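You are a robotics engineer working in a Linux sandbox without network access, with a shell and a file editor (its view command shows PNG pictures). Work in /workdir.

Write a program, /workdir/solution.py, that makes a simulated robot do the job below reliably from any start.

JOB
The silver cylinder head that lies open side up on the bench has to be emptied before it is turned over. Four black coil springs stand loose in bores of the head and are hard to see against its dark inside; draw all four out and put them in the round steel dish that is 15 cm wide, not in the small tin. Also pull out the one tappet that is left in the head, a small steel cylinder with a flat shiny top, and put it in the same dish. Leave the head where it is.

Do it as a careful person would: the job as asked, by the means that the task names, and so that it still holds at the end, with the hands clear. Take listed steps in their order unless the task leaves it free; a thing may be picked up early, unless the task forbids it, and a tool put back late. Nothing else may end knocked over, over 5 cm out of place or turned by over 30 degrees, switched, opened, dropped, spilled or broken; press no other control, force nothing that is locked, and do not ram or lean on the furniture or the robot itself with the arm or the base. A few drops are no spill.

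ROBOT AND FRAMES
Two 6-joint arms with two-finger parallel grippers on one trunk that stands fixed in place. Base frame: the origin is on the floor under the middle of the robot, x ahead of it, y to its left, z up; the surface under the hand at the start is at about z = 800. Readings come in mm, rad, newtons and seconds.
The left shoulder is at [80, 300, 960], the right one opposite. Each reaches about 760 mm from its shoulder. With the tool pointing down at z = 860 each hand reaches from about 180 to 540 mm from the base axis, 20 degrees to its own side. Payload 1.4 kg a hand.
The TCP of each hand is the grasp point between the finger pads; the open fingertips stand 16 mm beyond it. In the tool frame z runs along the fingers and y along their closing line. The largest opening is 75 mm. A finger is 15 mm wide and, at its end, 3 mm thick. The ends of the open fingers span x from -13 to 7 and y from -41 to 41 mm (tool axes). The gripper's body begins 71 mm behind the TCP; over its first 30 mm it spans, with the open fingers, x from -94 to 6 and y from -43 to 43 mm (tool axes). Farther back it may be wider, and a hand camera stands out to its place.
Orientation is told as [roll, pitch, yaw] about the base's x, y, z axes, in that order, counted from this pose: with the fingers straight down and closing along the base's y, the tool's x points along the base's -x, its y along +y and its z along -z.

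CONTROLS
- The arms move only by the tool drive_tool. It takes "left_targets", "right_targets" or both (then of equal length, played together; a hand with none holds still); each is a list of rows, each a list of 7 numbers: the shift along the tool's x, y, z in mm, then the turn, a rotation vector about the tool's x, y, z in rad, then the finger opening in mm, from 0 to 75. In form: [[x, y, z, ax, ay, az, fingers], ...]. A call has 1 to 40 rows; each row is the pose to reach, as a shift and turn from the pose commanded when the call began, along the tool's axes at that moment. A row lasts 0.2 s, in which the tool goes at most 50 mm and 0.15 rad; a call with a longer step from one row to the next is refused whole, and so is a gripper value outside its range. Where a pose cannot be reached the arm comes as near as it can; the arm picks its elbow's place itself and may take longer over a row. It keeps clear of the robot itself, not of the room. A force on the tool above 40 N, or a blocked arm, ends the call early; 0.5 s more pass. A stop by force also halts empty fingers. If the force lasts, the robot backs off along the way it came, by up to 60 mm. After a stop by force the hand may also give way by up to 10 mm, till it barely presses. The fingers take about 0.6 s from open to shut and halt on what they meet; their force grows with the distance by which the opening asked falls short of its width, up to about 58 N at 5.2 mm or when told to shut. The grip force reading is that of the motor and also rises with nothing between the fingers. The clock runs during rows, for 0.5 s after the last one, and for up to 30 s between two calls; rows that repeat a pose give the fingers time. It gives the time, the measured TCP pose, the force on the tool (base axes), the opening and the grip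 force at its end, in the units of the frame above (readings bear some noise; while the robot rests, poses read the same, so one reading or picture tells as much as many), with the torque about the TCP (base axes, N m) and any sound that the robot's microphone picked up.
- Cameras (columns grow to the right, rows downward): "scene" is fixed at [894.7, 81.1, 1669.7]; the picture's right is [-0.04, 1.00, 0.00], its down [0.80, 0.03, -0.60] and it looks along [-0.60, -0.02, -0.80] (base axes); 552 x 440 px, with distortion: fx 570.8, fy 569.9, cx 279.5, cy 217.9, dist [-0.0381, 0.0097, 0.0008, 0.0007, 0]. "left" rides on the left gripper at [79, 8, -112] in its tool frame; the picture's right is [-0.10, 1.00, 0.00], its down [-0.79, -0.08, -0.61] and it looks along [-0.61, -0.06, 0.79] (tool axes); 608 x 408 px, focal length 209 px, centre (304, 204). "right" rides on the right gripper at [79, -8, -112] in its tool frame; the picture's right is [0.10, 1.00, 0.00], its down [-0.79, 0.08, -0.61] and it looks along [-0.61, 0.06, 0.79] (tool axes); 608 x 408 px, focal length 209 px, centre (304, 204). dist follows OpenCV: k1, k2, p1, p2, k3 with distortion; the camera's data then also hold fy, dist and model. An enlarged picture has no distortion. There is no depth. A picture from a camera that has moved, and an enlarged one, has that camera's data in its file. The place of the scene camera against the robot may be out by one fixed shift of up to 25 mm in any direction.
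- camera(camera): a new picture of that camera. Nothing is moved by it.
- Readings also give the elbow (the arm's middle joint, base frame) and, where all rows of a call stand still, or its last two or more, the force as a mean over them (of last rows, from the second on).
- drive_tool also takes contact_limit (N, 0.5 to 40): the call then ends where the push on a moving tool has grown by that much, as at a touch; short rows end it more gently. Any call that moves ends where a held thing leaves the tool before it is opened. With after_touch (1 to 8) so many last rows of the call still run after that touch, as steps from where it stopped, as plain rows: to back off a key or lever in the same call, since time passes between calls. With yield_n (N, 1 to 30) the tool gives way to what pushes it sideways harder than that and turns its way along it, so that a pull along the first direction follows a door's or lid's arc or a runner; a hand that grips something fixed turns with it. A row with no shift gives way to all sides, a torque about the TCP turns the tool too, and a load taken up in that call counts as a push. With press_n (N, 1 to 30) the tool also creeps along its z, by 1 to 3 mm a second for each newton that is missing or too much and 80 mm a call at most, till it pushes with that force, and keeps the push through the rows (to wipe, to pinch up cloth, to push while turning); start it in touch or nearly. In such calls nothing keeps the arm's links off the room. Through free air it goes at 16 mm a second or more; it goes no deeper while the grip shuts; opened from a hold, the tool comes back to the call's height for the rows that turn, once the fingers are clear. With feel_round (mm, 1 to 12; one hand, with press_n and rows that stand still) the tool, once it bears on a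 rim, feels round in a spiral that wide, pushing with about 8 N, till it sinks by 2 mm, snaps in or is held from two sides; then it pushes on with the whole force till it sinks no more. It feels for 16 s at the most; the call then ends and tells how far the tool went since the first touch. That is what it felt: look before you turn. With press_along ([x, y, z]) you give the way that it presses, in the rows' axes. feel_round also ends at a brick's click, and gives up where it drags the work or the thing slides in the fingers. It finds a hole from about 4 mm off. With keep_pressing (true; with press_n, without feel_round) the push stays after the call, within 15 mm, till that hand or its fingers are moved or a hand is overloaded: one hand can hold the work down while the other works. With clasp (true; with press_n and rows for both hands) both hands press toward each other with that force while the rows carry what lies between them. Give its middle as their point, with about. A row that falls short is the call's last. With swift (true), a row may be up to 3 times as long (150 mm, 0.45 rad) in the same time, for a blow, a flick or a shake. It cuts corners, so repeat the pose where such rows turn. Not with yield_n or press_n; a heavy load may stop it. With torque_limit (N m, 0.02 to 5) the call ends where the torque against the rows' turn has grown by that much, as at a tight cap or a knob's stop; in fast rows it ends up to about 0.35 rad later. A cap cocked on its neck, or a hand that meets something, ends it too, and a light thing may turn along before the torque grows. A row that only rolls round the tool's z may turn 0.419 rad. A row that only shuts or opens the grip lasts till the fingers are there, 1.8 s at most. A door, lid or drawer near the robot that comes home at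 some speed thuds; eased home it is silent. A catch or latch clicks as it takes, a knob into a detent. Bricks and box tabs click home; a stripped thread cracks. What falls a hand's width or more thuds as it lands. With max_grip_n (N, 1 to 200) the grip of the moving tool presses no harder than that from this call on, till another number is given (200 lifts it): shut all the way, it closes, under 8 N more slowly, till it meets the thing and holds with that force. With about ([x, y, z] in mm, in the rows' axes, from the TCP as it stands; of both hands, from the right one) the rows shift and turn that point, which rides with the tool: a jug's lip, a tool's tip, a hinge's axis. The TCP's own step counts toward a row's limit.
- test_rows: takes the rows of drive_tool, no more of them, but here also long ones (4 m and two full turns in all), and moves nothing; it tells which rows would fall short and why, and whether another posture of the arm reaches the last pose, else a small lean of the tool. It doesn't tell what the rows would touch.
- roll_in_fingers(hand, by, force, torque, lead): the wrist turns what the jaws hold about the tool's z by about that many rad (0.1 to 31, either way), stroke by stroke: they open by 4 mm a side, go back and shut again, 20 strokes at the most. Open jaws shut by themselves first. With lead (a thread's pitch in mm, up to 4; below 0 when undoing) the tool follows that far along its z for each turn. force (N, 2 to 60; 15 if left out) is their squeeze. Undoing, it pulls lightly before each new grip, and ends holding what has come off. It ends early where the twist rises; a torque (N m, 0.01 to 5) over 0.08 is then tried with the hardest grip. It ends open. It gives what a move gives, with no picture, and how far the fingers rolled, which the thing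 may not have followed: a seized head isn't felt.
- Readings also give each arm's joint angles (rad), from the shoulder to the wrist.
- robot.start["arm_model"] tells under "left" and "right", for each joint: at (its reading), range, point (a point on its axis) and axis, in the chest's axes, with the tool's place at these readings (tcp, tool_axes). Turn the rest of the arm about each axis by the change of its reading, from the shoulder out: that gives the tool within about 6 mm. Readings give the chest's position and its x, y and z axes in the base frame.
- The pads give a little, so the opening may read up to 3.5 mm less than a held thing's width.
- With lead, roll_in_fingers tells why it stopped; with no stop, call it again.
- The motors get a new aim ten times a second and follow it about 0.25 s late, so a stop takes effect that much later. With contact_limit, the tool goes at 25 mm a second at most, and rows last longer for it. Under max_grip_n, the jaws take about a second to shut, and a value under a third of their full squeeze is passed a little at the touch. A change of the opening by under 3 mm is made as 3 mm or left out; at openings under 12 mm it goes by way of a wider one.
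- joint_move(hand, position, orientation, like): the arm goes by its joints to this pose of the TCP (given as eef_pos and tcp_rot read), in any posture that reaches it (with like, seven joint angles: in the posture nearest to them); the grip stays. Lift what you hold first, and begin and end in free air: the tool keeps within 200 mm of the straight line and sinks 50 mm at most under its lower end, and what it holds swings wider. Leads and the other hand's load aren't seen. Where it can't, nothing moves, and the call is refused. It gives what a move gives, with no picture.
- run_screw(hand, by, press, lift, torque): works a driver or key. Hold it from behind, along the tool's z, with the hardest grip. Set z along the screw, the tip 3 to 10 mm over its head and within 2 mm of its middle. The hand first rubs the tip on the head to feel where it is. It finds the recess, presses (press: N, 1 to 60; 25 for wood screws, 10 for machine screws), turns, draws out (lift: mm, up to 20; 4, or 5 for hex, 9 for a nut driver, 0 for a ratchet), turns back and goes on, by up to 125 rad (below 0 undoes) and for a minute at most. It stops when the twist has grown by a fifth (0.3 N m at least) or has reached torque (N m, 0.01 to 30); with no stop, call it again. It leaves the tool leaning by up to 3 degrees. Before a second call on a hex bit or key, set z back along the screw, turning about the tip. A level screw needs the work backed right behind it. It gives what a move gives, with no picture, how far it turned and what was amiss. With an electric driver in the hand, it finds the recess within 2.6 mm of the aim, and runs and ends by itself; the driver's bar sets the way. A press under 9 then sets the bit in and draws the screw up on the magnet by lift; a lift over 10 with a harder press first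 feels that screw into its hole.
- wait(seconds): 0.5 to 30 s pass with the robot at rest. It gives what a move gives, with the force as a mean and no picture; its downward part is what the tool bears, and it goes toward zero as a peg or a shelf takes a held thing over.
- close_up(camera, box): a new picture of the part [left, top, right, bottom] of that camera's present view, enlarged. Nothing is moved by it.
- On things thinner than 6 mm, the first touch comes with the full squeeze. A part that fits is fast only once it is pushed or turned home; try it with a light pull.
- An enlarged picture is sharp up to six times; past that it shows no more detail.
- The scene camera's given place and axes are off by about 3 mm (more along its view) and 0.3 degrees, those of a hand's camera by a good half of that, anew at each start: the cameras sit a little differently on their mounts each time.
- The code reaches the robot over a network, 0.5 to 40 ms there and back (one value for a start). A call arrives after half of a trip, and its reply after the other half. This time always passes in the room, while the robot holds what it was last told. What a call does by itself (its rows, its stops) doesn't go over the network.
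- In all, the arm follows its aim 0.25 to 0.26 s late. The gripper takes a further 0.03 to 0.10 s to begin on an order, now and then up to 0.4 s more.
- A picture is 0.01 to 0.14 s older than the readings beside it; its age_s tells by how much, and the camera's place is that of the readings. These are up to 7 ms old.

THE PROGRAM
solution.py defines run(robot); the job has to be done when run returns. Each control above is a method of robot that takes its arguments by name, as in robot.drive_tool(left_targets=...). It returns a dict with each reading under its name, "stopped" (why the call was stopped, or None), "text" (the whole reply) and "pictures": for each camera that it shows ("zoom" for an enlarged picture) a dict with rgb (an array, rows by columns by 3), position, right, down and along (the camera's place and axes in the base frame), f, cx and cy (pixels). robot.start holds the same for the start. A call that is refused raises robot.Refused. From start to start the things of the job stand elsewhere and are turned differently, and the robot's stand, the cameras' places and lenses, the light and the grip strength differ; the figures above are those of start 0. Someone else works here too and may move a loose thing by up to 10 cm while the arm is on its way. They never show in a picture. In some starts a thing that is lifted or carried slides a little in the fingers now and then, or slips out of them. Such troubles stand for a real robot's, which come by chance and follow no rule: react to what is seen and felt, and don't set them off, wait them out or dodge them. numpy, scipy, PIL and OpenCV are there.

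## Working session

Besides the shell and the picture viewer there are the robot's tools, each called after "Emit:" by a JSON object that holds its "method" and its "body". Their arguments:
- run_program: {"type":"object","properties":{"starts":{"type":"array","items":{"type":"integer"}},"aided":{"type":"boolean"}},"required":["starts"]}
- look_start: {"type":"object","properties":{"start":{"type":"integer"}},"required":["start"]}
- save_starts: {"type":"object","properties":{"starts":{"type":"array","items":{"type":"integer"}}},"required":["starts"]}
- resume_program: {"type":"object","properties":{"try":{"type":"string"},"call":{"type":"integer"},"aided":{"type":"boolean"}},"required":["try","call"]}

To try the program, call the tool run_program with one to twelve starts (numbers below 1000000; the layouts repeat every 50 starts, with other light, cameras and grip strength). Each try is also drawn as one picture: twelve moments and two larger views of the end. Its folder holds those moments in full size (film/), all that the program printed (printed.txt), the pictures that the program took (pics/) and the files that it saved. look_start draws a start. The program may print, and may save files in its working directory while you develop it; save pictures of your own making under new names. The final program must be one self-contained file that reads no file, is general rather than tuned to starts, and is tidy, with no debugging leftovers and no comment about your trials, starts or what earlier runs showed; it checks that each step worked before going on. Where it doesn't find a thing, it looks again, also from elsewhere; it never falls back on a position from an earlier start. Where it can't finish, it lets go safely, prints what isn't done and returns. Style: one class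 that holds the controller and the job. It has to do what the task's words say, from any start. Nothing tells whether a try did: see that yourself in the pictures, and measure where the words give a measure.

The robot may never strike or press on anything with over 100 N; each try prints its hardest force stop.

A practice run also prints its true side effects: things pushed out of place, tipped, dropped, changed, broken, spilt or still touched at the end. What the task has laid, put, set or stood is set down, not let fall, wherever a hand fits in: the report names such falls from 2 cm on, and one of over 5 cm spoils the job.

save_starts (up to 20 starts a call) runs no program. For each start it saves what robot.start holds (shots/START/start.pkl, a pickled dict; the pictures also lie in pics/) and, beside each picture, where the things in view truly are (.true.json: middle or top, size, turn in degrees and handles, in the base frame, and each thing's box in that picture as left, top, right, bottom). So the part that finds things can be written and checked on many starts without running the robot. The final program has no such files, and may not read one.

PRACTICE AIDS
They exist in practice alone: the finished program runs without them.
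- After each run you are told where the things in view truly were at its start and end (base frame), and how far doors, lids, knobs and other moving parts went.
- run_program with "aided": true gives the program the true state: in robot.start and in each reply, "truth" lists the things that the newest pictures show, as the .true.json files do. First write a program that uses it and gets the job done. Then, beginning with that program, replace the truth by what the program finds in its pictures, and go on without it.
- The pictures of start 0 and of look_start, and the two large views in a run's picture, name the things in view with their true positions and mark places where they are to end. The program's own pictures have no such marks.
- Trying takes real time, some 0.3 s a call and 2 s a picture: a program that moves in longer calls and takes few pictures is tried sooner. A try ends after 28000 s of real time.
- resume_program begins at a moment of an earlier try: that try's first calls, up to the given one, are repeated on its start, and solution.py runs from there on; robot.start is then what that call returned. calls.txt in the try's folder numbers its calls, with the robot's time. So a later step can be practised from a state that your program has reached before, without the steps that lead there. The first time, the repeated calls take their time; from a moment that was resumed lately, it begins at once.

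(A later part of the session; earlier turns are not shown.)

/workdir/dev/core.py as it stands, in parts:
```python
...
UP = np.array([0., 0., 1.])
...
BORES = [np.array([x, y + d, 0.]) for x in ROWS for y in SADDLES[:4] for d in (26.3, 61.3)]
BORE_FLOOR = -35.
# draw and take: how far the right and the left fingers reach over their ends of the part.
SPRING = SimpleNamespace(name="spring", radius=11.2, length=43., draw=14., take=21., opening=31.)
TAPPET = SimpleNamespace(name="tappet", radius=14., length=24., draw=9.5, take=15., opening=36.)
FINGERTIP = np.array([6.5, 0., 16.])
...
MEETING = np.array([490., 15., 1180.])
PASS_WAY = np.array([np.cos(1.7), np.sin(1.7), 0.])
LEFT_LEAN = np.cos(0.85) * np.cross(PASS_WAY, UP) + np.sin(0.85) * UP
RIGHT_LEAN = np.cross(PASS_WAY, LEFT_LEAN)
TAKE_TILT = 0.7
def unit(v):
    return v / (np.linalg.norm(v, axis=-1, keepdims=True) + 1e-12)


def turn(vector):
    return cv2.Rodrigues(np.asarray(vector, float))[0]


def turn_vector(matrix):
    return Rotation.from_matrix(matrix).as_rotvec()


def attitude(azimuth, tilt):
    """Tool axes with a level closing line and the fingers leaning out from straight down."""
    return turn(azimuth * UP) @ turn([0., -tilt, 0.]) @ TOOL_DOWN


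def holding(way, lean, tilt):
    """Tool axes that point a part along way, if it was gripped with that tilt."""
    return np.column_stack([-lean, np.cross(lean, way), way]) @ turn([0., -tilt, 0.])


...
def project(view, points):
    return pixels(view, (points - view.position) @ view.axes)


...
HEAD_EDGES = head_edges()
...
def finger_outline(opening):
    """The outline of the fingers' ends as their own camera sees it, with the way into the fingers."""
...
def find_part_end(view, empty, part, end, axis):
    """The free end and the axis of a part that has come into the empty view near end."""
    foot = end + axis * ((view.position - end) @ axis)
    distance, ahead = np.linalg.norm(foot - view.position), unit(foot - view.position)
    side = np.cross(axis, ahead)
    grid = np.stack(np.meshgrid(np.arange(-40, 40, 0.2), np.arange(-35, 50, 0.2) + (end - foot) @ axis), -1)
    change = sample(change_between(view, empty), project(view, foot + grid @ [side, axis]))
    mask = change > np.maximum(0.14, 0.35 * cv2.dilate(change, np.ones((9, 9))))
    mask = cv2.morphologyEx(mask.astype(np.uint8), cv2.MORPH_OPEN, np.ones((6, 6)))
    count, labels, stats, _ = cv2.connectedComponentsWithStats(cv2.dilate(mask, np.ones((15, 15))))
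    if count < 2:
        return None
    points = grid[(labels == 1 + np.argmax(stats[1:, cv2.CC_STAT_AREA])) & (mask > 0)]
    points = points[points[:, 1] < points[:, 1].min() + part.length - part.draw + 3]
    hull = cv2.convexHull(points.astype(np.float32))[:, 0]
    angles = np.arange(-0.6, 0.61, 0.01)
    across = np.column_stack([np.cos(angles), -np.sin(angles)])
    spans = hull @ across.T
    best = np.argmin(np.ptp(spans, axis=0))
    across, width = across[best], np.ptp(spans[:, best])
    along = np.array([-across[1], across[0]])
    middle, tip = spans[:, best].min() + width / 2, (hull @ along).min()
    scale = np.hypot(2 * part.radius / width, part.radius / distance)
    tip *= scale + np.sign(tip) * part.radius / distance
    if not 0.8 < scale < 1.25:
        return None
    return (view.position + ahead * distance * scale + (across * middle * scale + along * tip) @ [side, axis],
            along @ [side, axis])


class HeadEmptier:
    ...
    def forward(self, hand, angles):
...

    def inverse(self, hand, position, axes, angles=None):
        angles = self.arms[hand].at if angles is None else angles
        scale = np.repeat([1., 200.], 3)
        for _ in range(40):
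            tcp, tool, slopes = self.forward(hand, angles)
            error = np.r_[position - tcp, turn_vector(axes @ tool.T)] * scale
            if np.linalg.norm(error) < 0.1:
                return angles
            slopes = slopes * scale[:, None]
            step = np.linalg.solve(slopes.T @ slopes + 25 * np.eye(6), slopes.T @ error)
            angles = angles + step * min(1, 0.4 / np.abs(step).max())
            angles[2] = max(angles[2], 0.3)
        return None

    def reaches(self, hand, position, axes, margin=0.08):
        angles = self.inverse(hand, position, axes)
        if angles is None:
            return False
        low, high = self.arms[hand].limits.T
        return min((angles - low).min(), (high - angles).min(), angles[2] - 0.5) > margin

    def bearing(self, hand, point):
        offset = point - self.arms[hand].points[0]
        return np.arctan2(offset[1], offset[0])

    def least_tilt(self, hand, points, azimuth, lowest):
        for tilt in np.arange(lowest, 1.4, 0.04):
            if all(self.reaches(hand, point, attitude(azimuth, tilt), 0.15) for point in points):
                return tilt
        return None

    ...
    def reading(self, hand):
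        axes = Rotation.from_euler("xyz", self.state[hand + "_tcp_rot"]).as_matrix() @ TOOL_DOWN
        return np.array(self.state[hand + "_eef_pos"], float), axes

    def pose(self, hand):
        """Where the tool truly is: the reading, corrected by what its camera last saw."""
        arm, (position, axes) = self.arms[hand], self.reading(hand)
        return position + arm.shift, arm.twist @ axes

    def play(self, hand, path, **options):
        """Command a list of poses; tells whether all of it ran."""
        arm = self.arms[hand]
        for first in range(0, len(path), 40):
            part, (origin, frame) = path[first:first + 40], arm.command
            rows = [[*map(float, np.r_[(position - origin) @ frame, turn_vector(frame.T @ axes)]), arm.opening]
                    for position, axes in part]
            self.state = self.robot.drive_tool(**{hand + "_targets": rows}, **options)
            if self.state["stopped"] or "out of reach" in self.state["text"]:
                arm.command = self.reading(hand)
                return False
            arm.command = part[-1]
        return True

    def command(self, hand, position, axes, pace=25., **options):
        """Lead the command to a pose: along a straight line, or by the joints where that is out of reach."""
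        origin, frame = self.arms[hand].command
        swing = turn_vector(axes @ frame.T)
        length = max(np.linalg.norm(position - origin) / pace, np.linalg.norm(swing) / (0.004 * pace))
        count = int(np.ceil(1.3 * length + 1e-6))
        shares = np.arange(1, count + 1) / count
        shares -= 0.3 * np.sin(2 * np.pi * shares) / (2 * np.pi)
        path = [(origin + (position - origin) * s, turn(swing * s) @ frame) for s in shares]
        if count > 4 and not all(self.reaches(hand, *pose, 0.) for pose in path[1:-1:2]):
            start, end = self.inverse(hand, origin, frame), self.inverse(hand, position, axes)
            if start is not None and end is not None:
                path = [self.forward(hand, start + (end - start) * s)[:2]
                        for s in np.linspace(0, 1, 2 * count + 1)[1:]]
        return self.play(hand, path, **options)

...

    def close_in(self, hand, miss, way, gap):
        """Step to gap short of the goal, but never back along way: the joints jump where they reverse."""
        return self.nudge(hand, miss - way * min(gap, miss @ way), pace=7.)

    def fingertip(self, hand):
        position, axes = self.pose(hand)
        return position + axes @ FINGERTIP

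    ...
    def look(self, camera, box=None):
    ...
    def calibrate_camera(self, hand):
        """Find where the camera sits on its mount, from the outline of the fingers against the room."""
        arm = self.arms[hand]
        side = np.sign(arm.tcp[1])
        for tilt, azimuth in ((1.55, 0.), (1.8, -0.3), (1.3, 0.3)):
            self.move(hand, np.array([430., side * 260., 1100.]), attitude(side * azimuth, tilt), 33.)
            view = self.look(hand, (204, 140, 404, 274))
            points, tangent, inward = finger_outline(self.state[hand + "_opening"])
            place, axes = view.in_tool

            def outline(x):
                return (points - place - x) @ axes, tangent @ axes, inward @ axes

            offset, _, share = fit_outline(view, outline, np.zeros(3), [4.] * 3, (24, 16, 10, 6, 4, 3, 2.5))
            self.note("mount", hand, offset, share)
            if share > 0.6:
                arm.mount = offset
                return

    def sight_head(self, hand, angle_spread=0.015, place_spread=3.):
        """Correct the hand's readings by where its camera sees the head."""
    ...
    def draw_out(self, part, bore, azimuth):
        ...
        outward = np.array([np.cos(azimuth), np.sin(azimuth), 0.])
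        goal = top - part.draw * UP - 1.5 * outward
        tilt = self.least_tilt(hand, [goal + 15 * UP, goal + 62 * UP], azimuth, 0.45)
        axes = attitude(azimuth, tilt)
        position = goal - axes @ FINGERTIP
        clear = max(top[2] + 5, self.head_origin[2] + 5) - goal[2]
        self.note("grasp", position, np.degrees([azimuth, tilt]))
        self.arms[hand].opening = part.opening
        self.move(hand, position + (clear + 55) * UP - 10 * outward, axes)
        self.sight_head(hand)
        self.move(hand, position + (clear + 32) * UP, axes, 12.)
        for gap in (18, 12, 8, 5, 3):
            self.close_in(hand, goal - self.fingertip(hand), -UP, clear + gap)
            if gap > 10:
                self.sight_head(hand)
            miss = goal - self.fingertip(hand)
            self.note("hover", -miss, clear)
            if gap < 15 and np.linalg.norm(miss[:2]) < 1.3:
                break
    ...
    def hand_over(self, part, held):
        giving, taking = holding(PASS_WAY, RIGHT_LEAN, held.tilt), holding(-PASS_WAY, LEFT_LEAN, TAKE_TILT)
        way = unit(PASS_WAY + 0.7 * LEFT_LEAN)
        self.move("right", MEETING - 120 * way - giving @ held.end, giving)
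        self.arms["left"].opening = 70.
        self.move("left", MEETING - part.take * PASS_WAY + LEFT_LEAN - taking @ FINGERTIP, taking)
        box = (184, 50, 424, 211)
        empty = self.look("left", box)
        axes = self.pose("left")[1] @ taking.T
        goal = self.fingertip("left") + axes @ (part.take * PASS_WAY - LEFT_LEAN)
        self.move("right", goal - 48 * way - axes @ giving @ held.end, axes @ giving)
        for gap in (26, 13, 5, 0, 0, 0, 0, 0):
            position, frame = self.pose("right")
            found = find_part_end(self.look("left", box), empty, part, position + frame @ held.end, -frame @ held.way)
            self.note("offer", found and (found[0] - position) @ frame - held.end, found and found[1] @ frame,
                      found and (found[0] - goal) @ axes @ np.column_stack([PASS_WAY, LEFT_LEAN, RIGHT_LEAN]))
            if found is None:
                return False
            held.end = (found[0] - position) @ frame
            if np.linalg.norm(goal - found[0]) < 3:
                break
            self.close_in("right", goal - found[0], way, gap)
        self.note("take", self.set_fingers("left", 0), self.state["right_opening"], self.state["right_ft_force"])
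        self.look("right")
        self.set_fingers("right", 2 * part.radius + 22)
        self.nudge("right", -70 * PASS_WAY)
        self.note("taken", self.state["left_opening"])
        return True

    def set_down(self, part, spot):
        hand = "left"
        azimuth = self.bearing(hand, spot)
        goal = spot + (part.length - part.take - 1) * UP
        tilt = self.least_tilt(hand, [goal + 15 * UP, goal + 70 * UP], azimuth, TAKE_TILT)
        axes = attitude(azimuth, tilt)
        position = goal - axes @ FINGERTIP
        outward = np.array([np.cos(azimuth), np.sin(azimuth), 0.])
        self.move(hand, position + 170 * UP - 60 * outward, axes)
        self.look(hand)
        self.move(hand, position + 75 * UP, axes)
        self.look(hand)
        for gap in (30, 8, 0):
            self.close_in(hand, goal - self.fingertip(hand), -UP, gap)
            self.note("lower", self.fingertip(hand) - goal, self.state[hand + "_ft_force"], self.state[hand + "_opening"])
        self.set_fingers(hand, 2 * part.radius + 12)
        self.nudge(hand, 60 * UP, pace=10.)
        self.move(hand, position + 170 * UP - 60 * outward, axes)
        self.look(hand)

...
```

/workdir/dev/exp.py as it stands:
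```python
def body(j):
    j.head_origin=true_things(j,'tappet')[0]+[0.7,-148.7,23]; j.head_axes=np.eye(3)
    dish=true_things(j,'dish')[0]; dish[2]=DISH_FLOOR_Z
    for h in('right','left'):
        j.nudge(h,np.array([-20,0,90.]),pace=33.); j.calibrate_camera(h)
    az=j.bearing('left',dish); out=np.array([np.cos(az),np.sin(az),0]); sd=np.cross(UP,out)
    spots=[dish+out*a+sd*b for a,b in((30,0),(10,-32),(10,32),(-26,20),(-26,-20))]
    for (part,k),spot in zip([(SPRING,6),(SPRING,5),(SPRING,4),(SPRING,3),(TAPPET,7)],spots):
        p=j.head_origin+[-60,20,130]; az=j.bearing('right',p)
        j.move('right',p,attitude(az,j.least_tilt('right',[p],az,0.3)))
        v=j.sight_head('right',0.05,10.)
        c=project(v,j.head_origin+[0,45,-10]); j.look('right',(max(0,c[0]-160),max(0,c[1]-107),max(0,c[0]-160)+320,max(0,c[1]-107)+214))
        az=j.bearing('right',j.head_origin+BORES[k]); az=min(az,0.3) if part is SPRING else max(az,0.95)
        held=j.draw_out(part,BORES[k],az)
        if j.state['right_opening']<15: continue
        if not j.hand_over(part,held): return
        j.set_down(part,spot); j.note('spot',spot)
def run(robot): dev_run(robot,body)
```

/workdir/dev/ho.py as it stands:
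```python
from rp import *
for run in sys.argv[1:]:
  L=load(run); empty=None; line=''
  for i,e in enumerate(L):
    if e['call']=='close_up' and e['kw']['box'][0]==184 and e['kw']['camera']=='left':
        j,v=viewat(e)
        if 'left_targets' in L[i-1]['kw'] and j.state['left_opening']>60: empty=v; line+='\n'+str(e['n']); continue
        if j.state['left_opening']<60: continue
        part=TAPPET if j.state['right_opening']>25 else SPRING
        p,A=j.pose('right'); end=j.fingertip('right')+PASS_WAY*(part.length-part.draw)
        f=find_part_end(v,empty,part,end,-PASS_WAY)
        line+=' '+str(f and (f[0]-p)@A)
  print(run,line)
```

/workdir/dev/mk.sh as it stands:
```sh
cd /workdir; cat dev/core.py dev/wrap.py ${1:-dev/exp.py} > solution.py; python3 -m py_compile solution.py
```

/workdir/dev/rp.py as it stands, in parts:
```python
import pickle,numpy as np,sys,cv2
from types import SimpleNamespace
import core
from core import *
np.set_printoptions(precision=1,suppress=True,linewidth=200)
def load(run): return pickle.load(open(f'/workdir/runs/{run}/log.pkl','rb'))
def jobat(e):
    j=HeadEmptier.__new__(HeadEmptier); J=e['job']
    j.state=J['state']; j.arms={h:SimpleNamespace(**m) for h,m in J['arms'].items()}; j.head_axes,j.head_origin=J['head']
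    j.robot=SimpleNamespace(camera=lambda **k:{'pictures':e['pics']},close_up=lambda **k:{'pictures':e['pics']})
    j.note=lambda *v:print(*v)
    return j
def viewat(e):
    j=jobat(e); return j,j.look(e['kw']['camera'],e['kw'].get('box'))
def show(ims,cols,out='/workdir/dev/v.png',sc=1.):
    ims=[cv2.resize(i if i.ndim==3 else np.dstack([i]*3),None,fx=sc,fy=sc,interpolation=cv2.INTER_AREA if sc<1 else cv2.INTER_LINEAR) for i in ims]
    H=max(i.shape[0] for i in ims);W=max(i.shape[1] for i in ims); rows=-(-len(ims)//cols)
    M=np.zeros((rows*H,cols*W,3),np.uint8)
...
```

```bash
cd /workdir/dev; python3 - <<'E'
from rp import *
ims=[]
for run in('011_start6','011_start23','011_start0'):
  L=load(run); Z=[e for e in L if e['call']=='close_up' and e['kw']['box'][0]==184 and e['kw']['camera']=='left']
  idx={'011_start6':[1,-1,-2],'011_start23':[1,2,-6],'011_start0':[1,-6,-5]}[run]
  ims+=[np.asarray(Z[k]['pics']['zoom']['rgb']) for k in idx]
show(ims,3,sc=0.75)
E
python3 ho.py 011_start0 011_start6 011_start23; grep -h offer ../runs/011_start{0,23}/notes.txt | awk -F'[' '{print $4}' | tr '\n' ' '
```

```text
011_start0 
27 [31.9 -2.1 30.5] [30.5 -2.8 30.7] [30.  -4.  31.4] [29.4 -3.7 31.6] [29.  -3.  31.5]
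73 [33.1 -2.8 34.2] [32.1 -3.5 33.6] [30.7 -2.4 33.4] [31.3 -5.3 34. ] [30.7 -3.6 34.4] [30.6 -3.6 34.5] [30.8 -4.6 34.3]
125 [30.1 -3.  37.8] [28.6 -3.9 37. ] [27.7 -4.2 37. ] [27.2 -2.8 37.2] [27.5 -4.5 37.4]
171 [30.5 -4.6 36.6] [29.3 -5.4 35.7] [28.8 -6.5 36.3] [28.  -6.7 37.1] [28.3 -6.4 36.7]
216 [25.2  6.7 15.1] [25.3  1.3 19.9] [28.2  0.4 18. ] [27.8  0.1 18.4] [27.8 -0.7 18.5]
011_start6 
25 [ 21.5 -18.4  50.3] [14.7 -1.  40.4] [14.1  0.2 40.1] [14.2 -0.  40.2] [14.   0.1 40.4]
70 None
011_start23 
30 [35.1 -9.6 32.7] [ 33.6 -10.   31.7] [ 32.9 -10.7  31.5] [ 32.2 -11.2  32.1] [ 32.2 -10.3  31.6]
76 [ 35.5 -10.   35.6] [33.7 -9.2 34.3] [ 33.  -11.3  34.7] [ 32.1 -10.1  34.5] [ 31.8 -11.2  35.1]
124 [ 31.8 -10.8  34. ] [ 30.4 -10.7  32.5] [ 29.  -10.9  32.8] [ 28.5 -10.8  32.9] [ 28.2 -10.5  32.6]
171 [ 32.7 -12.   35.9] [ 31.1 -11.6  33.6] [ 30.4 -13.5  34.1] [ 29.5 -12.2  34. ] [ 29.1 -11.8  33.6]
217 [32.  -2.  17.3] [30.2 -4.6 19.4] [29.4 -4.6 20. ] [29.5 -5.4 20.4] [29.2 -5.7 21. ]
-40.4 -38.9  -9.2] -22.7 -13.8   2.1] -10.2  -8.7   0.6] -4.3 -3.3  1. ] -0.92  1.89 -0.06] -38.6 -33.5 -18. ] -23.6 -14.5   0.4] -11.1  -4.6   0.9] -3.  -6.8  0. ] -0.7  3.1 -0.5]  1.5  3.  -0.5]  2.8 -0.3  0.3] -40.2 -36.5  -9.7] -23.1 -13.6   2.3] -11.1  -7.8   1.3] -3.9 -2.2  0.4]  0.23 -0.68  0.05] -37.8 -38.8 -12.1] -24.8 -12.6   2.4] -10.7  -9.    1.7] -3.9 -3.   0.7]  0.69 -0.16 -0.88] -43.7 -27.9  -9.5] -17.1 -20.4   2.5] -11.2  -5.   -3.3] -3.8 -2.9  0.1]  0.3  -0.79  1.05] -39.6 -40.9 -17.9] -23.5 -12.3   0.1] -10.8  -7.3   0.9] -4.4 -1.8 -0.3] -0.15 -0.66  0.73] -38.7 -40.9 -15.3] -24.2 -11.3  -1.7] -11.  -11.2   1. ] -3.8  1.3  0.8]  0.18 -0.36  1.46] -41.1 -41.4 -17. ] -25.3  -8.6   1.4]  -9.  -13.2   1.1] -4.7 -1.1 -0.8] -0.79 -1.63  0.45] -40.9 -42.7 -17.9] -25.  -10.7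  -0.2] -11.   -8.1   1.1] -3.7 -3.9 -0.5] 0.45 1.35 1.15] -37.6 -29.9 -22.1] -21.9 -17.9   2.1] -10.6  -6.3  -0.2] -3.4 -3.8  1.6]  0.86  0.68 -0.15] 
```

View /workdir/dev/v.png

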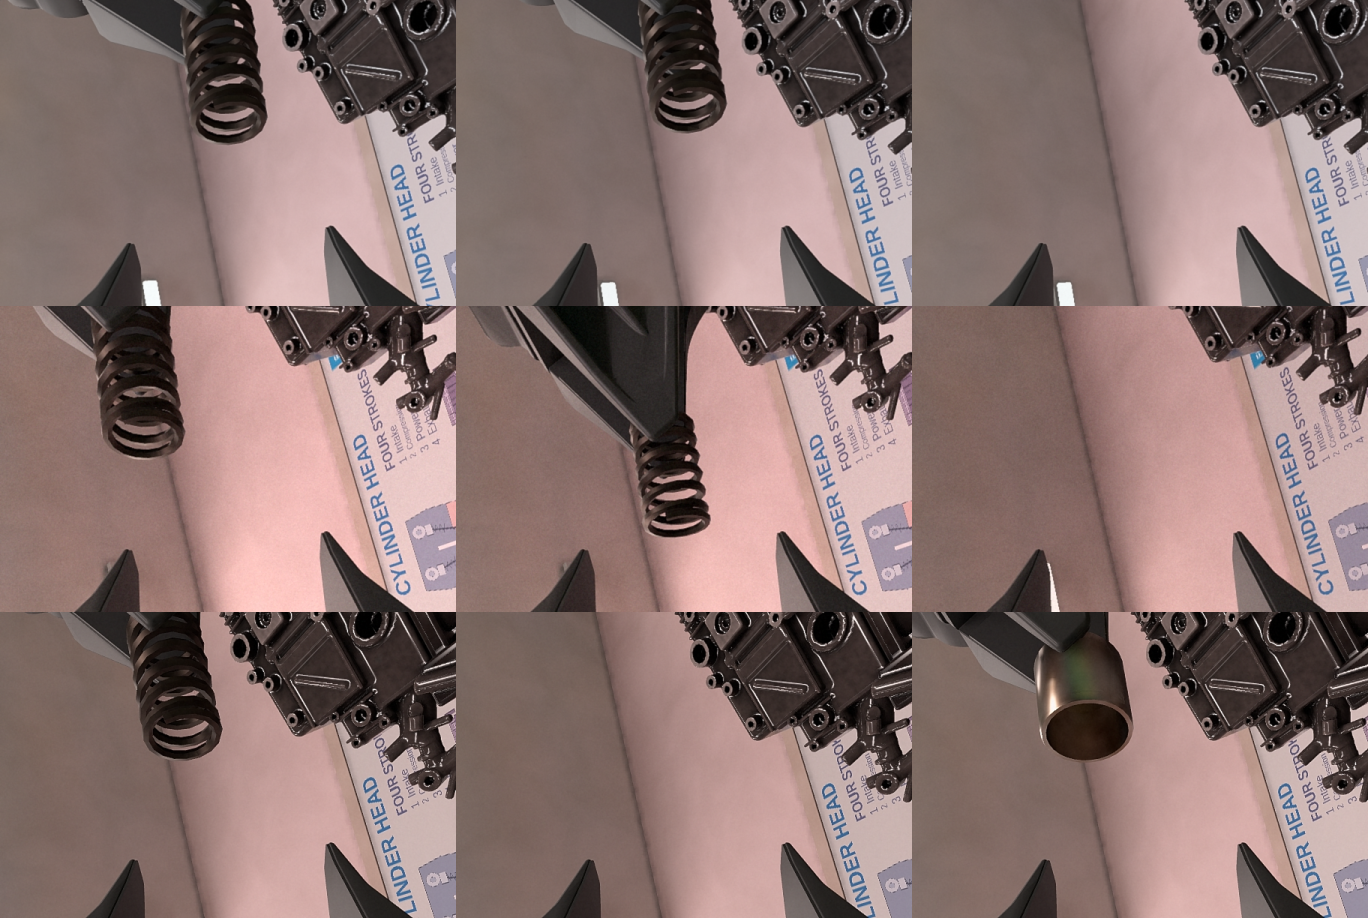

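```bash
cd /workdir/dev; python3 - <<'E'
s=open('core.py').read()
a=s.index('    def inverse(self'); b=s.index('    def bearing(self')
s=s[:a]+'''    def inverse(self, hand, position, axes):
        """Joint angles for a pose and their least room to a limit; the room is below 0 if there are none."""
        arm, scale = self.arms[hand], np.repeat([1., 200.], 3)
        low, high = arm.limits.T
        low = np.maximum(low, [-9, -9, 0.5, -9, -9, -9])
        angles = np.array([self.bearing(hand, position), 0.8, 1.6, 0., 1.57, 0.])
        for _ in range(50):
            tcp, tool, slopes = self.forward(hand, angles)
            error = np.r_[position - tcp, turn_vector(axes @ tool.T)] * scale
            if np.linalg.norm(error) < 0.1:
                return angles, min((angles - low).min(), (high - angles).min())
            slopes = slopes * scale[:, None]
            step = np.linalg.solve(slopes.T @ slopes + 25 * np.eye(6), slopes.T @ error)
            angles = np.clip(angles + step * min(1, 0.4 / np.abs(step).max()), low - 0.2, high + 0.2)
        return angles, -1.

'''+s[b:]
s=s.replace("if all(self.reaches(hand, point, attitude(azimuth, tilt), 0.15) for point in points):","if all(self.inverse(hand, point, attitude(azimuth, tilt))[1] > 0.15 for point in points):")
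a=s.index('    def command(self'); b=s.index('    def close_in(self')
s=s[:a]+'''    def route(self, hand, position, axes):
        """Poses that lead the command to a pose by turning all joints evenly."""
        start, end = (self.inverse(hand, *pose)[0] for pose in (self.arms[hand].command, (position, axes)))
        count = 3 + int(max(np.abs(end - start).sum() / 0.16, np.abs(end - start).max() / 0.06))
        return [self.forward(hand, start + (end - start) * share)[:2] for share in eased(count)]

    def travel(self, hand, position, axes):
        arm = self.arms[hand]
        return self.play(hand, self.route(hand, position - arm.shift, arm.twist.T @ axes))

    def move(self, hand, position, axes, pace=12.):
        """Lead the tool along a straight line, by about pace mm a row."""
        arm = self.arms[hand]
        origin, frame = arm.command
        return self.nudge(hand, position - arm.shift - origin, turn_vector(arm.twist.T @ axes @ frame.T), pace)

    def nudge(self, hand, offset, swing=np.zeros(3), pace=12.):
        origin, frame = self.arms[hand].command
        count = 1 + int(1.3 * max(np.linalg.norm(offset), 250 * np.linalg.norm(swing)) / pace)
        return self.play(hand, [(origin + offset * share, turn(swing * share) @ frame) for share in eased(count)])

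'''+s[b:]
s=s.replace('''def attitude(''','''def eased(count):
    shares = np.arange(1, count + 1) / count
    return shares - 0.3 * np.sin(2 * np.pi * shares) / (2 * np.pi)


def attitude(''')
s=s.replace("def play(self, hand, path, **options):","def play(self, hand, path):").replace('rows}, **options)','rows})')
s=s.replace("self.move(hand, np.array([430., side * 260., 1100.]), attitude(side * azimuth, tilt), 33.)","self.travel(hand, np.array([430., side * 260., 1100.]), attitude(side * azimuth, tilt))")
s=s.replace("self.move(hand, position + (clear + 55) * UP - 10 * outward, axes)","self.travel(hand, position + (clear + 55) * UP - 10 * outward, axes)")
s=s.replace("(clear + 32) * UP, axes, 12.)","(clear + 32) * UP, axes)")
s=s.replace('self.move("right", MEETING - 120','self.travel("right", MEETING - 120').replace('self.move("left", MEETING','self.travel("left", MEETING')
s=s.replace('goal - 48 * way - axes @ giving @ held.end, axes @ giving)','goal - 30 * way - axes @ giving @ held.end, axes @ giving, 20.)')
s=s.replace('for gap in (26, 13, 5, 0, 0, 0, 0, 0):','for gap in (14, 5, 0, 0, 0, 0, 0, 0):')
s=s.replace('''        self.move(hand, position + 170 * UP - 60 * outward, axes)
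        self.look(hand)
        self.move(hand, position + 75 * UP, axes)''','''        self.travel(hand, position + 170 * UP - 60 * outward, axes)
        self.look(hand)
        self.move(hand, position + 75 * UP, axes, 20.)''')
s=s.replace('''        self.move(hand, position + 170 * UP - 60 * outward, axes)''','''        self.move(hand, position + 170 * UP - 60 * outward, axes, 25.)''')
s=s.replace("points[:, 1].min() + part.length - part.draw + 3]","points[:, 1].min() + 0.62 * part.length]")
s=s.replace('radius=11.2,','radius=11.4,').replace('radius=14.,','radius=13.9,')
open('core.py','w').write(s)
s=open('exp.py').read()
s=s.replace("j.move('right',p,","j.travel('right',p,").replace("j.nudge(h,np.array([-20,0,90.]),pace=33.); ","j.nudge(h,np.array([-20,0,90.]),pace=25.); ")
open('exp.py','w').write(s)
E
cat > clr.py <<'E'
from rp import *
r=SimpleNamespace(start=pickle.load(open('../shots/0/start.pkl','rb'))); j=HeadEmptier(r)
BODY=np.array([[6.5,0,16],[-5,0,16],[89,18,-102],[89,-18,-102],[-94,43,-71],[-94,-43,-71],[6,62,-60],[6,-62,-60],[30,0,-150],[0,35,-150],[0,-35,-150],[-40,0,-150]])
def chk(tag,h,p,A,extra=None,ref=None):
    P=j.route(h,p,A); pts=np.vstack([BODY]+([extra] if extra is not None else []))
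    allp=np.array([q+pts@B.T for q,B in [j.arms[h].command]+P])
    st=max(max(np.linalg.norm(a[0]-b[0])/50,np.linalg.norm(turn_vector(a[1].T@b[1]))/.15) for a,b in zip([j.arms[h].command]+P,P))
    j.arms[h].command=(p,A)
    z=allp[...,2].min(1); hook=np.linalg.norm(allp-ref,axis=-1).min() if ref is not None else 0
    return '%s n%d st%.2f z0 %.0f zmin %.0f room %.2f hook %.0f |'%(tag,len(P),st,z[0],z.min(),j.inverse(h,p,A)[1],hook)
way = unit(PASS_WAY + 0.7 * LEFT_LEAN)
for hx in(483,583):
  for hy in(-120,-270):
    o=np.array([hx,hy,930.]); hook=o+[-90,225,32]
    for part,k in((SPRING,3),(SPRING,6),(TAPPET,7)):
        top=o+BORES[k]+(BORE_FLOOR+part.length)*UP; az=j.bearing('right',top); az=min(az,0.3) if part is SPRING else max(az,0.95)
        goal=top-part.draw*UP; t=j.least_tilt('right',[goal+15*UP,goal+62*UP],az,0.45); A=attitude(az,t); pos=goal-A@FINGERTIP
        end=(top-part.length*UP-pos)@A; j.arms['right'].command=(pos+55*UP,A); G=holding(PASS_WAY,RIGHT_LEAN,t)
        s=chk('wait','right',MEETING-120*way-G@end,G,end[None],hook)
        j.arms['right'].command=(MEETING-70*PASS_WAY-G@end,G)
        p=o+[-60,20,130]; a2=j.bearing('right',p)
        s+=chk('survey','right',p,attitude(a2,j.least_tilt('right',[p],a2,0.3)),None,hook)
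        clear=max(top[2]+5,935)-goal[2]
        s+=chk('pre','right',pos+(clear+55)*UP-10*np.array([np.cos(az),np.sin(az),0]),A,None,hook)
        print(hx,hy,k,'t%.2f'%t,s)
L=holding(-PASS_WAY,LEFT_LEAN,TAKE_TILT)
for d in((427,333),(451,164),(741,183),(702,303),(380,100)):
    spot=np.array([*d,835.]); az=j.bearing('left',spot); t=j.least_tilt('left',[spot+15*UP,spot+70*UP],az,TAKE_TILT); A=attitude(az,t)
    j.arms['left'].command=(MEETING-L@FINGERTIP,L)
    print(d,t,chk('dish','left',spot-A@FINGERTIP+170*UP-60*np.array([np.cos(az),np.sin(az),0]),A,np.array([[25,0,35.]]),np.array([440,50,962])))
for h,sd in(('left',1),('right',-1)):
    p,A=j.reading(h); j.arms[h].command=(p+[-20,0,90],A); print(j.inverse(h,p+[-20,0,90],A),chk('cal',h,np.array([430., sd * 260., 1100.]),attitude(0,1.55)))
E
python3 clr.py
```

```text
483 -120 3 t0.45 wait n24 st0.65 z0 950 zmin 950 room 0.32 hook 202 |survey n27 st0.61 z0 1113 zmin 1042 room 0.17 hook 197 |pre n8 st0.26 z0 1043 zmin 998 room 0.46 hook 221 |
483 -120 6 t0.49 wait n32 st0.49 z0 950 zmin 950 room 0.36 hook 112 |survey n27 st0.61 z0 1116 zmin 1042 room 0.17 hook 199 |pre n10 st0.29 z0 1043 zmin 998 room 0.18 hook 125 |
483 -120 7 t0.53 wait n35 st0.53 z0 950 zmin 950 room 0.42 hook 100 |survey n28 st0.59 z0 1119 zmin 1042 room 0.17 hook 197 |pre n11 st0.37 z0 1043 zmin 990 room 0.13 hook 122 |
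483 -270 3 t0.45 wait n24 st0.62 z0 950 zmin 950 room 0.32 hook 138 |survey n27 st0.57 z0 1113 zmin 1042 room 0.20 hook 168 |pre n8 st0.26 z0 1043 zmin 998 room 0.50 hook 211 |
483 -270 6 t0.45 wait n24 st0.65 z0 950 zmin 950 room 0.32 hook 94 |survey n27 st0.57 z0 1113 zmin 1042 room 0.20 hook 168 |pre n7 st0.42 z0 1043 zmin 998 room 0.47 hook 127 |
483 -270 7 t0.45 wait n35 st0.53 z0 950 zmin 950 room 0.34 hook 85 |survey n28 st0.55 z0 1113 zmin 1042 room 0.20 hook 165 |pre n12 st0.59 z0 1043 zmin 990 room 0.37 hook 122 |
583 -120 3 t0.57 wait n31 st0.50 z0 950 zmin 950 room 0.44 hook 203 |survey n28 st0.57 z0 1123 zmin 1043 room 0.28 hook 206 |pre n5 st0.42 z0 1043 zmin 998 room 0.17 hook 219 |
583 -120 6 t0.77 wait n32 st0.48 z0 950 zmin 950 room 0.59 hook 101 |survey n28 st0.56 z0 1140 zmin 1043 room 0.28 hook 213 |pre n9 st0.32 z0 1043 zmin 998 room 0.21 hook 116 |
583 -120 7 t0.85 wait n33 st0.55 z0 950 zmin 950 room 0.53 hook 101 |survey n29 st0.53 z0 1147 zmin 1043 room 0.28 hook 212 |pre n11 st0.46 z0 1043 zmin 990 room 0.20 hook 122 |
583 -270 3 t0.49 wait n29 st0.52 z0 950 zmin 950 room 0.36 hook 117 |survey n27 st0.56 z0 1116 zmin 1043 room 0.16 hook 156 |pre n5 st0.41 z0 1043 zmin 998 room 0.13 hook 209 |
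583 -270 6 t0.57 wait n30 st0.52 z0 950 zmin 950 room 0.44 hook 80 |survey n28 st0.54 z0 1123 zmin 1043 room 0.16 hook 159 |pre n7 st0.41 z0 1043 zmin 998 room 0.21 hook 122 |
583 -270 7 t0.65 wait n37 st0.49 z0 950 zmin 950 room 0.55 hook 78 |survey n29 st0.51 z0 1130 zmin 1043 room 0.16 hook 159 |pre n13 st0.58 z0 1043 zmin 990 room 0.05 hook 122 |
(427, 333) 0.7 dish n38 st0.42 z0 1064 zmin 979 room 0.81 hook 101 |
(451, 164) 0.7 dish n37 st0.40 z0 1064 zmin 979 room 0.85 hook 83 |
(741, 183) 1.0200000000000002 dish n34 st0.40 z0 1064 zmin 979 room 0.56 hook 92 |
(702, 303) 0.8200000000000001 dish n37 st0.41 z0 1064 zmin 979 room 0.47 hook 95 |
(380, 100) 0.7 dish n38 st0.39 z0 1064 zmin 979 room 0.82 hook 55 |
(array([-0. ,  0.3,  1.4,  1.4,  1.6, -0. ]), np.float64(0.18345681923964308)) cal n31 st0.43 z0 959 zmin 956 room 0.55 hook 0 |
(array([-0. ,  0.3,  1.4,  1.4,  1.6, -0. ]), np.float64(0.17752720764880991)) cal n31 st0.44 z0 958 zmin 956 room 0.55 hook 0 |
```

```bash
cd /workdir/dev; sh mk.sh; python3 - <<'E'
import pickle,numpy as np
for s in (0,1,11,12,16,22):
    r=pickle.load(open(f'../shots/{s}/start.pkl','rb')); print(s,r['right_eef_pos'],r['right_tcp_rot'],r['left_eef_pos'],r['chest position'])
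E
```

```text
0 [395.9, -303.0, 884.3] [-0.009, 0.006, 0.0] [397.8, 301.2, 884.7] [0.1, -0.1, 960.3]
1 [399.3, -300.9, 884.3] [0.004, -0.009, 0.002] [398.5, 299.8, 885.9] [0.1, 0.1, 960.0]
11 [306.5, -300.1, 884.2] [-0.007, -0.004, 0.01] [397.9, 302.3, 884.1] [0.0, 0.1, 960.0]
12 [306.7, -299.2, 884.6] [0.012, -0.005, 0.0] [396.4, 300.0, 887.0] [-0.1, -0.0, 960.0]
16 [305.4, -297.6, 884.4] [0.007, 0.0, 0.011] [397.9, 301.2, 885.7] [-0.1, -0.2, 959.9]
22 [305.3, -302.5, 884.3] [-0.005, 0.0, 0.0] [398.4, 297.1, 884.5] [0.1, 0.2, 960.1]
```

Emit:
{"method": "run_program", "body": {"starts": [6,16,1,2,3,11], "aided": true}}

```text
start 6: the program ran to its end; ended at 352 s after 219 calls; force stops 0; side effects: none; picture: runs/012_start6/film.png
truly, at the start (base frame, mm): valve spring middle [583.0, -146.0, 916.0], turned -90.0 degrees; spring dish top [702.0, 303.0, 814.0], turned -22.0 degrees; valve spring middle [583.0, -92.0, 916.0], turned -90.0 degrees; valve spring middle [583.0, -58.0, 916.0], turned -90.0 degrees; valve spring middle [583.0, -6.0, 916.0], turned -90.0 degrees; number one tappet middle [582.0, 29.0, 907.0], turned -90.0 degrees; twin-cam cylinder head middle [588.0, -120.0, 880.0], turned -90.0 degrees; spring dish middle [702.0, 303.0, 821.0], turned -22.0 degrees
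truly, at the end (base frame, mm): valve spring middle [673.0, 325.0, 835.0], turned -169.0 degrees; spring dish top [702.0, 303.0, 814.0], turned -22.0 degrees; valve spring middle [715.0, 338.0, 835.0], turned -164.0 degrees; valve spring middle [717.0, 273.0, 835.0], turned -168.0 degrees; valve spring middle [740.0, 307.0, 835.0], turned -165.0 degrees; number one tappet middle [676.0, 284.0, 826.0], turned -126.0 degrees; spring dish middle [702.0, 303.0, 821.0], turned -22.0 degrees; twin-cam cylinder head middle [588.0, -120.0, 880.0], turned -90.0 degrees; oil tin middle [945.0, 355.0, 820.0], turned -90.0 degrees; lid middle [1015.0, 445.0, 1015.0], turned -80.0 degrees; cotton rag middle [851.0, 607.0, 817.0], its own corners [[922.0, 710.0, 801.0], [943.0, 567.0, 801.0], [863.0, 642.0, 847.0], [715.0, 712.0, 801.0]], 23% lying open; motor oil bottle middle [1015.0, 445.0, 911.0], turned -80.0 degrees
truly, parts that move: degreaser bottle trigger turns from 0 (shut) to 20 (open) degrees: -0 at the start, -0 to -0 on the way, -0 at the end; flywheel turns from 0 (shut) to 360 (open) degrees: -0 at the start, -0 to -0 on the way, -0 at the end

start 16: the program ran to its end; ended at 363 s after 233 calls; force stops 0; side effects: none; picture: runs/012_start16/film.png
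truly, at the start (base frame, mm): valve spring middle [483.0, -146.0, 916.0], turned -90.0 degrees; spring dish top [427.0, 333.0, 814.0], turned 1.0 degrees; valve spring middle [483.0, -92.0, 916.0], turned -90.0 degrees; valve spring middle [483.0, -58.0, 916.0], turned -90.0 degrees; valve spring middle [483.0, -6.0, 916.0], turned -90.0 degrees; number one tappet middle [482.0, 29.0, 907.0], turned -90.0 degrees; spring dish middle [427.0, 333.0, 821.0], turned 1.0 degrees; twin-cam cylinder head middle [488.0, -120.0, 880.0], turned -90.0 degrees
truly, at the end (base frame, mm): valve spring middle [403.0, 352.0, 835.0], turned -153.0 degrees; spring dish top [427.0, 333.0, 814.0], turned 1.0 degrees; valve spring middle [438.0, 363.0, 835.0], turned -152.0 degrees; valve spring middle [447.0, 301.0, 835.0], turned -161.0 degrees; valve spring middle [462.0, 332.0, 835.0], turned -170.0 degrees; number one tappet middle [397.0, 307.0, 826.0], turned -117.0 degrees; spring dish middle [427.0, 333.0, 821.0], turned 1.0 degrees; twin-cam cylinder head middle [488.0, -120.0, 880.0], turned -90.0 degrees
truly, parts that move: flywheel turns from 0 (shut) to 360 (open) degrees: -0 at the start, -0 to -0 on the way, -0 at the end

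start 1: the program ran to its end; ended at 351 s after 221 calls; force stops 0; side effects: none; picture: runs/012_start1/film.png
truly, at the start (base frame, mm): valve spring middle [583.0, -196.0, 916.0], turned -90.0 degrees; spring dish top [597.0, 214.0, 814.0], turned 25.0 degrees; valve spring middle [583.0, -142.0, 916.0], turned -90.0 degrees; valve spring middle [583.0, -108.0, 916.0], turned -90.0 degrees; valve spring middle [583.0, -56.0, 916.0], turned -90.0 degrees; number one tappet middle [582.0, -21.0, 907.0], turned -90.0 degrees; spring dish middle [597.0, 214.0, 821.0], turned 25.0 degrees; twin-cam cylinder head middle [588.0, -170.0, 880.0], turned -90.0 degrees
truly, at the end (base frame, mm): valve spring middle [578.0, 242.0, 835.0], turned 179.0 degrees; spring dish top [597.0, 214.0, 814.0], turned 25.0 degrees; valve spring middle [614.0, 244.0, 835.0], turned -172.0 degrees; valve spring middle [605.0, 181.0, 835.0], turned -177.0 degrees; valve spring middle [630.0, 210.0, 835.0], turned -174.0 degrees; number one tappet middle [571.0, 200.0, 826.0], turned -138.0 degrees; spring dish middle [597.0, 214.0, 821.0], turned 25.0 degrees; twin-cam cylinder head middle [588.0, -170.0, 880.0], turned -90.0 degrees
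truly, parts that move: flywheel turns from 0 (shut) to 360 (open) degrees: -0 at the start, -0 to -0 on the way, -0 at the end

start 2: the program ran to its end; ended at 315 s after 213 calls; force stops 0; side effects: none; picture: runs/012_start2/film.png
truly, at the start (base frame, mm): valve spring middle [533.0, -246.0, 916.0], turned -90.0 degrees; spring dish top [531.0, 214.0, 814.0], turned -143.0 degrees; valve spring middle [533.0, -192.0, 916.0], turned -90.0 degrees; valve spring middle [533.0, -158.0, 916.0], turned -90.0 degrees; valve spring middle [533.0, -106.0, 916.0], turned -90.0 degrees; number one tappet middle [532.0, -71.0, 907.0], turned -90.0 degrees; spring dish middle [531.0, 214.0, 821.0], turned -143.0 degrees; twin-cam cylinder head middle [538.0, -220.0, 880.0], turned -90.0 degrees
truly, at the end (base frame, mm): valve spring middle [510.0, 235.0, 835.0], turned 175.0 degrees; spring dish top [531.0, 214.0, 814.0], turned -143.0 degrees; valve spring middle [551.0, 240.0, 835.0], turned 178.0 degrees; valve spring middle [536.0, 177.0, 835.0], turned -177.0 degrees; valve spring middle [562.0, 206.0, 835.0], turned -169.0 degrees; number one tappet middle [532.0, -71.0, 907.0], turned -90.0 degrees; twin-cam cylinder head middle [538.0, -220.0, 880.0], turned -90.0 degrees; spring dish middle [531.0, 214.0, 821.0], turned -143.0 degrees
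truly, parts that move: flywheel turns from 0 (shut) to 360 (open) degrees: -0 at the start, -0 to -0 on the way, -0 at the end

start 3: the program ran to its end; ended at 347 s after 219 calls; force stops 0; side effects: none; picture: runs/012_start3/film.png
truly, at the start (base frame, mm): valve spring middle [533.0, -196.0, 916.0], turned -90.0 degrees; spring dish top [497.0, 199.0, 814.0], turned -34.0 degrees; valve spring middle [533.0, -142.0, 916.0], turned -90.0 degrees; valve spring middle [533.0, -108.0, 916.0], turned -90.0 degrees; valve spring middle [533.0, -56.0, 916.0], turned -90.0 degrees; number one tappet middle [532.0, -21.0, 907.0], turned -90.0 degrees; spring dish middle [497.0, 199.0, 821.0], turned -34.0 degrees; twin-cam cylinder head middle [538.0, -170.0, 880.0], turned -90.0 degrees
truly, at the end (base frame, mm): valve spring middle [481.0, 228.0, 835.0], turned 171.0 degrees; spring dish top [497.0, 199.0, 814.0], turned -34.0 degrees; valve spring middle [517.0, 229.0, 835.0], turned -175.0 degrees; valve spring middle [504.0, 168.0, 835.0], turned 178.0 degrees; valve spring middle [530.0, 194.0, 835.0], turned -178.0 degrees; number one tappet middle [470.0, 188.0, 826.0], turned -144.0 degrees; spring dish middle [497.0, 199.0, 821.0], turned -34.0 degrees; twin-cam cylinder head middle [538.0, -170.0, 880.0], turned -90.0 degrees
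truly, parts that move: flywheel turns from 0 (shut) to 360 (open) degrees: -0 at the start, -0 to -0 on the way, -0 at the end

start 11: the program ran to its end; ended at 352 s after 221 calls; force stops 0; side effects: none; picture: runs/012_start11/film.png
truly, at the start (base frame, mm): valve spring middle [483.0, -246.0, 916.0], turned -90.0 degrees; spring dish top [485.0, 157.0, 814.0], turned 13.0 degrees; valve spring middle [483.0, -192.0, 916.0], turned -90.0 degrees; valve spring middle [483.0, -158.0, 916.0], turned -90.0 degrees; valve spring middle [483.0, -106.0, 916.0], turned -90.0 degrees; number one tappet middle [482.0, -71.0, 907.0], turned -90.0 degrees; spring dish middle [485.0, 157.0, 821.0], turned 13.0 degrees; twin-cam cylinder head middle [488.0, -220.0, 880.0], turned -90.0 degrees; cotton rag middle [751.0, 507.0, 817.0], its own corners [[822.0, 610.0, 801.0], [843.0, 467.0, 801.0], [763.0, 542.0, 847.0], [615.0, 612.0, 801.0]], 23% lying open
truly, at the end (base frame, mm): valve spring middle [471.0, 190.0, 835.0], turned 162.0 degrees; spring dish top [485.0, 157.0, 814.0], turned 13.0 degrees; valve spring middle [508.0, 185.0, 835.0], turned 164.0 degrees; valve spring middle [489.0, 126.0, 835.0], turned 172.0 degrees; valve spring middle [516.0, 149.0, 835.0], turned 175.0 degrees; number one tappet middle [454.0, 148.0, 826.0], turned -152.0 degrees; spring dish middle [485.0, 157.0, 821.0], turned 13.0 degrees; twin-cam cylinder head middle [488.0, -220.0, 880.0], turned -90.0 degrees
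truly, parts that move: flywheel turns from 0 (shut) to 360 (open) degrees: -0 at the start, -0 to -0 on the way, -0 at the end
```

```bash
cd /workdir; tail -n 22 runs/012_start2/notes.txt | cut -c1-170; for s in 6 16 1 2 3 11; do echo == $s; grep -E "TEXT|STOP|lost" runs/012_start$s/notes.txt | cut -c1-190;  grep -E "grip|lifted|take" runs/012_start$s/notes.txt | awk '{printf "%s ", $4}'; echo; done; ls runs/012_start2/pics | grep png | tail -n 5
```

```text
178 t=264.5 offer [-3.   2.3 -0.6] [-0.42  0.   -0.91] [-11.6 -10.5  14.3]
180 t=265.9 offer [-0.74  0.8  -0.32] [-0.41 -0.   -0.91] [-5.8 -1.7  2.1]
182 t=266.9 offer [-0.25 -0.4   0.24] [-0.41 -0.   -0.91] [ 0.4   0.06 -1.61]
183 t=268.4 take 22.00 21.60 [ 0.3  0.6 -1.4]
186 t=272.3 taken 22.00
191 t=284.9 lower [ 0.  -0.5 29.6] [0.8 0.3 1.9] 22.00
192 t=286.4 lower [ 0.2 -0.5  8.5] [-4.3  1.2  1.3] 22.00
193 t=287.4 lower [ 1.27 -0.59  0.18] [-0.1 -1.4  1.8] 22.00
197 t=292.6 spot [509.  238.3 813.5]
199 t=298.6 head right 268.20 0.58 [-0.5 -2.  -2.1] [-0.35  1.38 -1.09]
200 t=298.6 grasp [530.8 -73.5 926.7] [54.4 28.1]
202 t=302.7 head right 145.83 0.59 [ 0.7 -5.2 -3.7] [-0.97  1.79 -1.16]
205 t=305.4 head right 117.60 0.57 [ 1.7 -5.4 -3.2] [-1.27  1.81 -1.09]
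205 t=305.4 hover [ 0.6  1.9 45. ] 25.50
207 t=306.7 head right 110.66 0.56 [ 0.8 -4.1 -3.5] [-1.32  1.86 -0.96]
207 t=306.7 hover [-0.4  0.9 36.8] 25.50
208 t=308.2 down [-1.9  1.7 25.8] [7.8 3.4 2. ]
209 t=309.5 down [-0.3  0.9 16.7] [6.5 2.7 5. ]
210 t=310.6 down [-0.1  0.9 15.7] [6.7 2.3 7.7]
211 t=311.8 down [-0.2  1.4 14.4] [ 3.7  0.7 10.7]
212 t=312.9 grip 0.00 44.50 [4.7 2.5 9.2]
213 t=315.3 lifted 0.00 [-0.3 -0.7 44.4] [-5.8 -3.1 -3.2]
== 6
191 TEXT heard: pop
23.00 23.00 23.00 23.00 23.00 23.00 23.00 23.00 23.00 23.00 23.00 23.00 23.00 23.00 23.00 23.00 26.60 26.60 26.60 26.60 
== 16
26 TEXT right hand out of reach, approached as far as the arm can: row 9 (row 9: the arm can't take that pose from this posture; short by 5.0 mm and 0.0 rad)
197 TEXT heard: pop
22.80 hand 22.80 22.60 22.60 22.80 22.80 23.00 23.00 22.80 22.80 22.80 22.80 22.80 22.80 22.80 22.80 26.40 26.40 27.00 26.80 
== 1
195 TEXT heard: pop
23.00 23.00 22.90 22.90 23.00 23.00 23.00 23.00 22.90 22.90 22.80 22.80 22.50 22.50 22.10 22.10 26.70 26.70 26.70 26.70 
== 2
23.00 23.00 23.00 23.00 22.70 22.70 23.00 23.00 22.70 22.70 22.00 22.00 21.60 21.60 22.00 22.00 0.00 0.00 
== 3
193 TEXT heard: pop
22.90 22.90 22.90 22.90 22.90 22.90 22.90 22.90 22.90 22.90 22.90 22.90 22.30 22.30 21.80 21.80 26.40 26.40 26.70 26.70 
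== 11
195 TEXT heard: pop
23.00 23.00 22.90 22.90 23.00 23.00 22.90 22.90 22.80 21.70 21.70 21.70 21.70 21.70 21.80 21.80 26.40 26.40 26.70 26.70 
232_right.png
233_zoom.png
235_right.png
238_right.png
240_right.png
```

```bash
cd /workdir/dev; python3 - <<'E'
from rp import *
ims=[]
for run,n in(('012_start2',207),('012_start3',None)):
  L=load(run)
  e=[e for e in L if e['call']=='camera' and e['kw']['camera']=='right' and e['job']['state']['right_opening']>33 and e['job']['state']['right_opening']<38][-1]
  j=jobat(e); v=j.sight_head('right'); p,A=j.pose('right')
  S=4; im=cv2.resize(v.rgb,None,fx=S,fy=S,interpolation=cv2.INTER_CUBIC); im=(255*(im/255.)**0.7).astype(np.uint8)
  def dot(P,c):
      for q in np.atleast_2d(project(v,P)): cv2.circle(im,tuple(((q+.5)*S).astype(int)),2,c,-1)
  dot(j.head_origin+HEAD_EDGES[0]@j.head_axes.T,(0,255,0))
  a=np.linspace(0,6.28,40); dot(j.head_origin+BORES[7]+np.column_stack([14*np.cos(a),14*np.sin(a),0*a-11]),(255,0,0))
  F=finger_outline(36)[0]; dot(p+F@A.T,(0,255,255))
  print(j.fingertip('right')-j.head_origin, np.degrees(turn_vector(A@attitude(0.95,0.49).T)))
  ims.append(im[60*S:230*S,200*S:410*S])
show(ims,2)
E
```

```text
head right 110.66082887460493 0.55608456720907 [ 0.8 -4.1 -3.5] [-1.3  1.9 -1. ]
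[ -1.3 148.6  16.3] [-0.9  1.  -0.1]
head right 105.73417231814929 0.5260406582992502 [-0.  -4.4 -1.4] [-0.6  1.  -1.5]
[ -0.8 146.8  14.3] [ 3.  -1.7  0.2]
```

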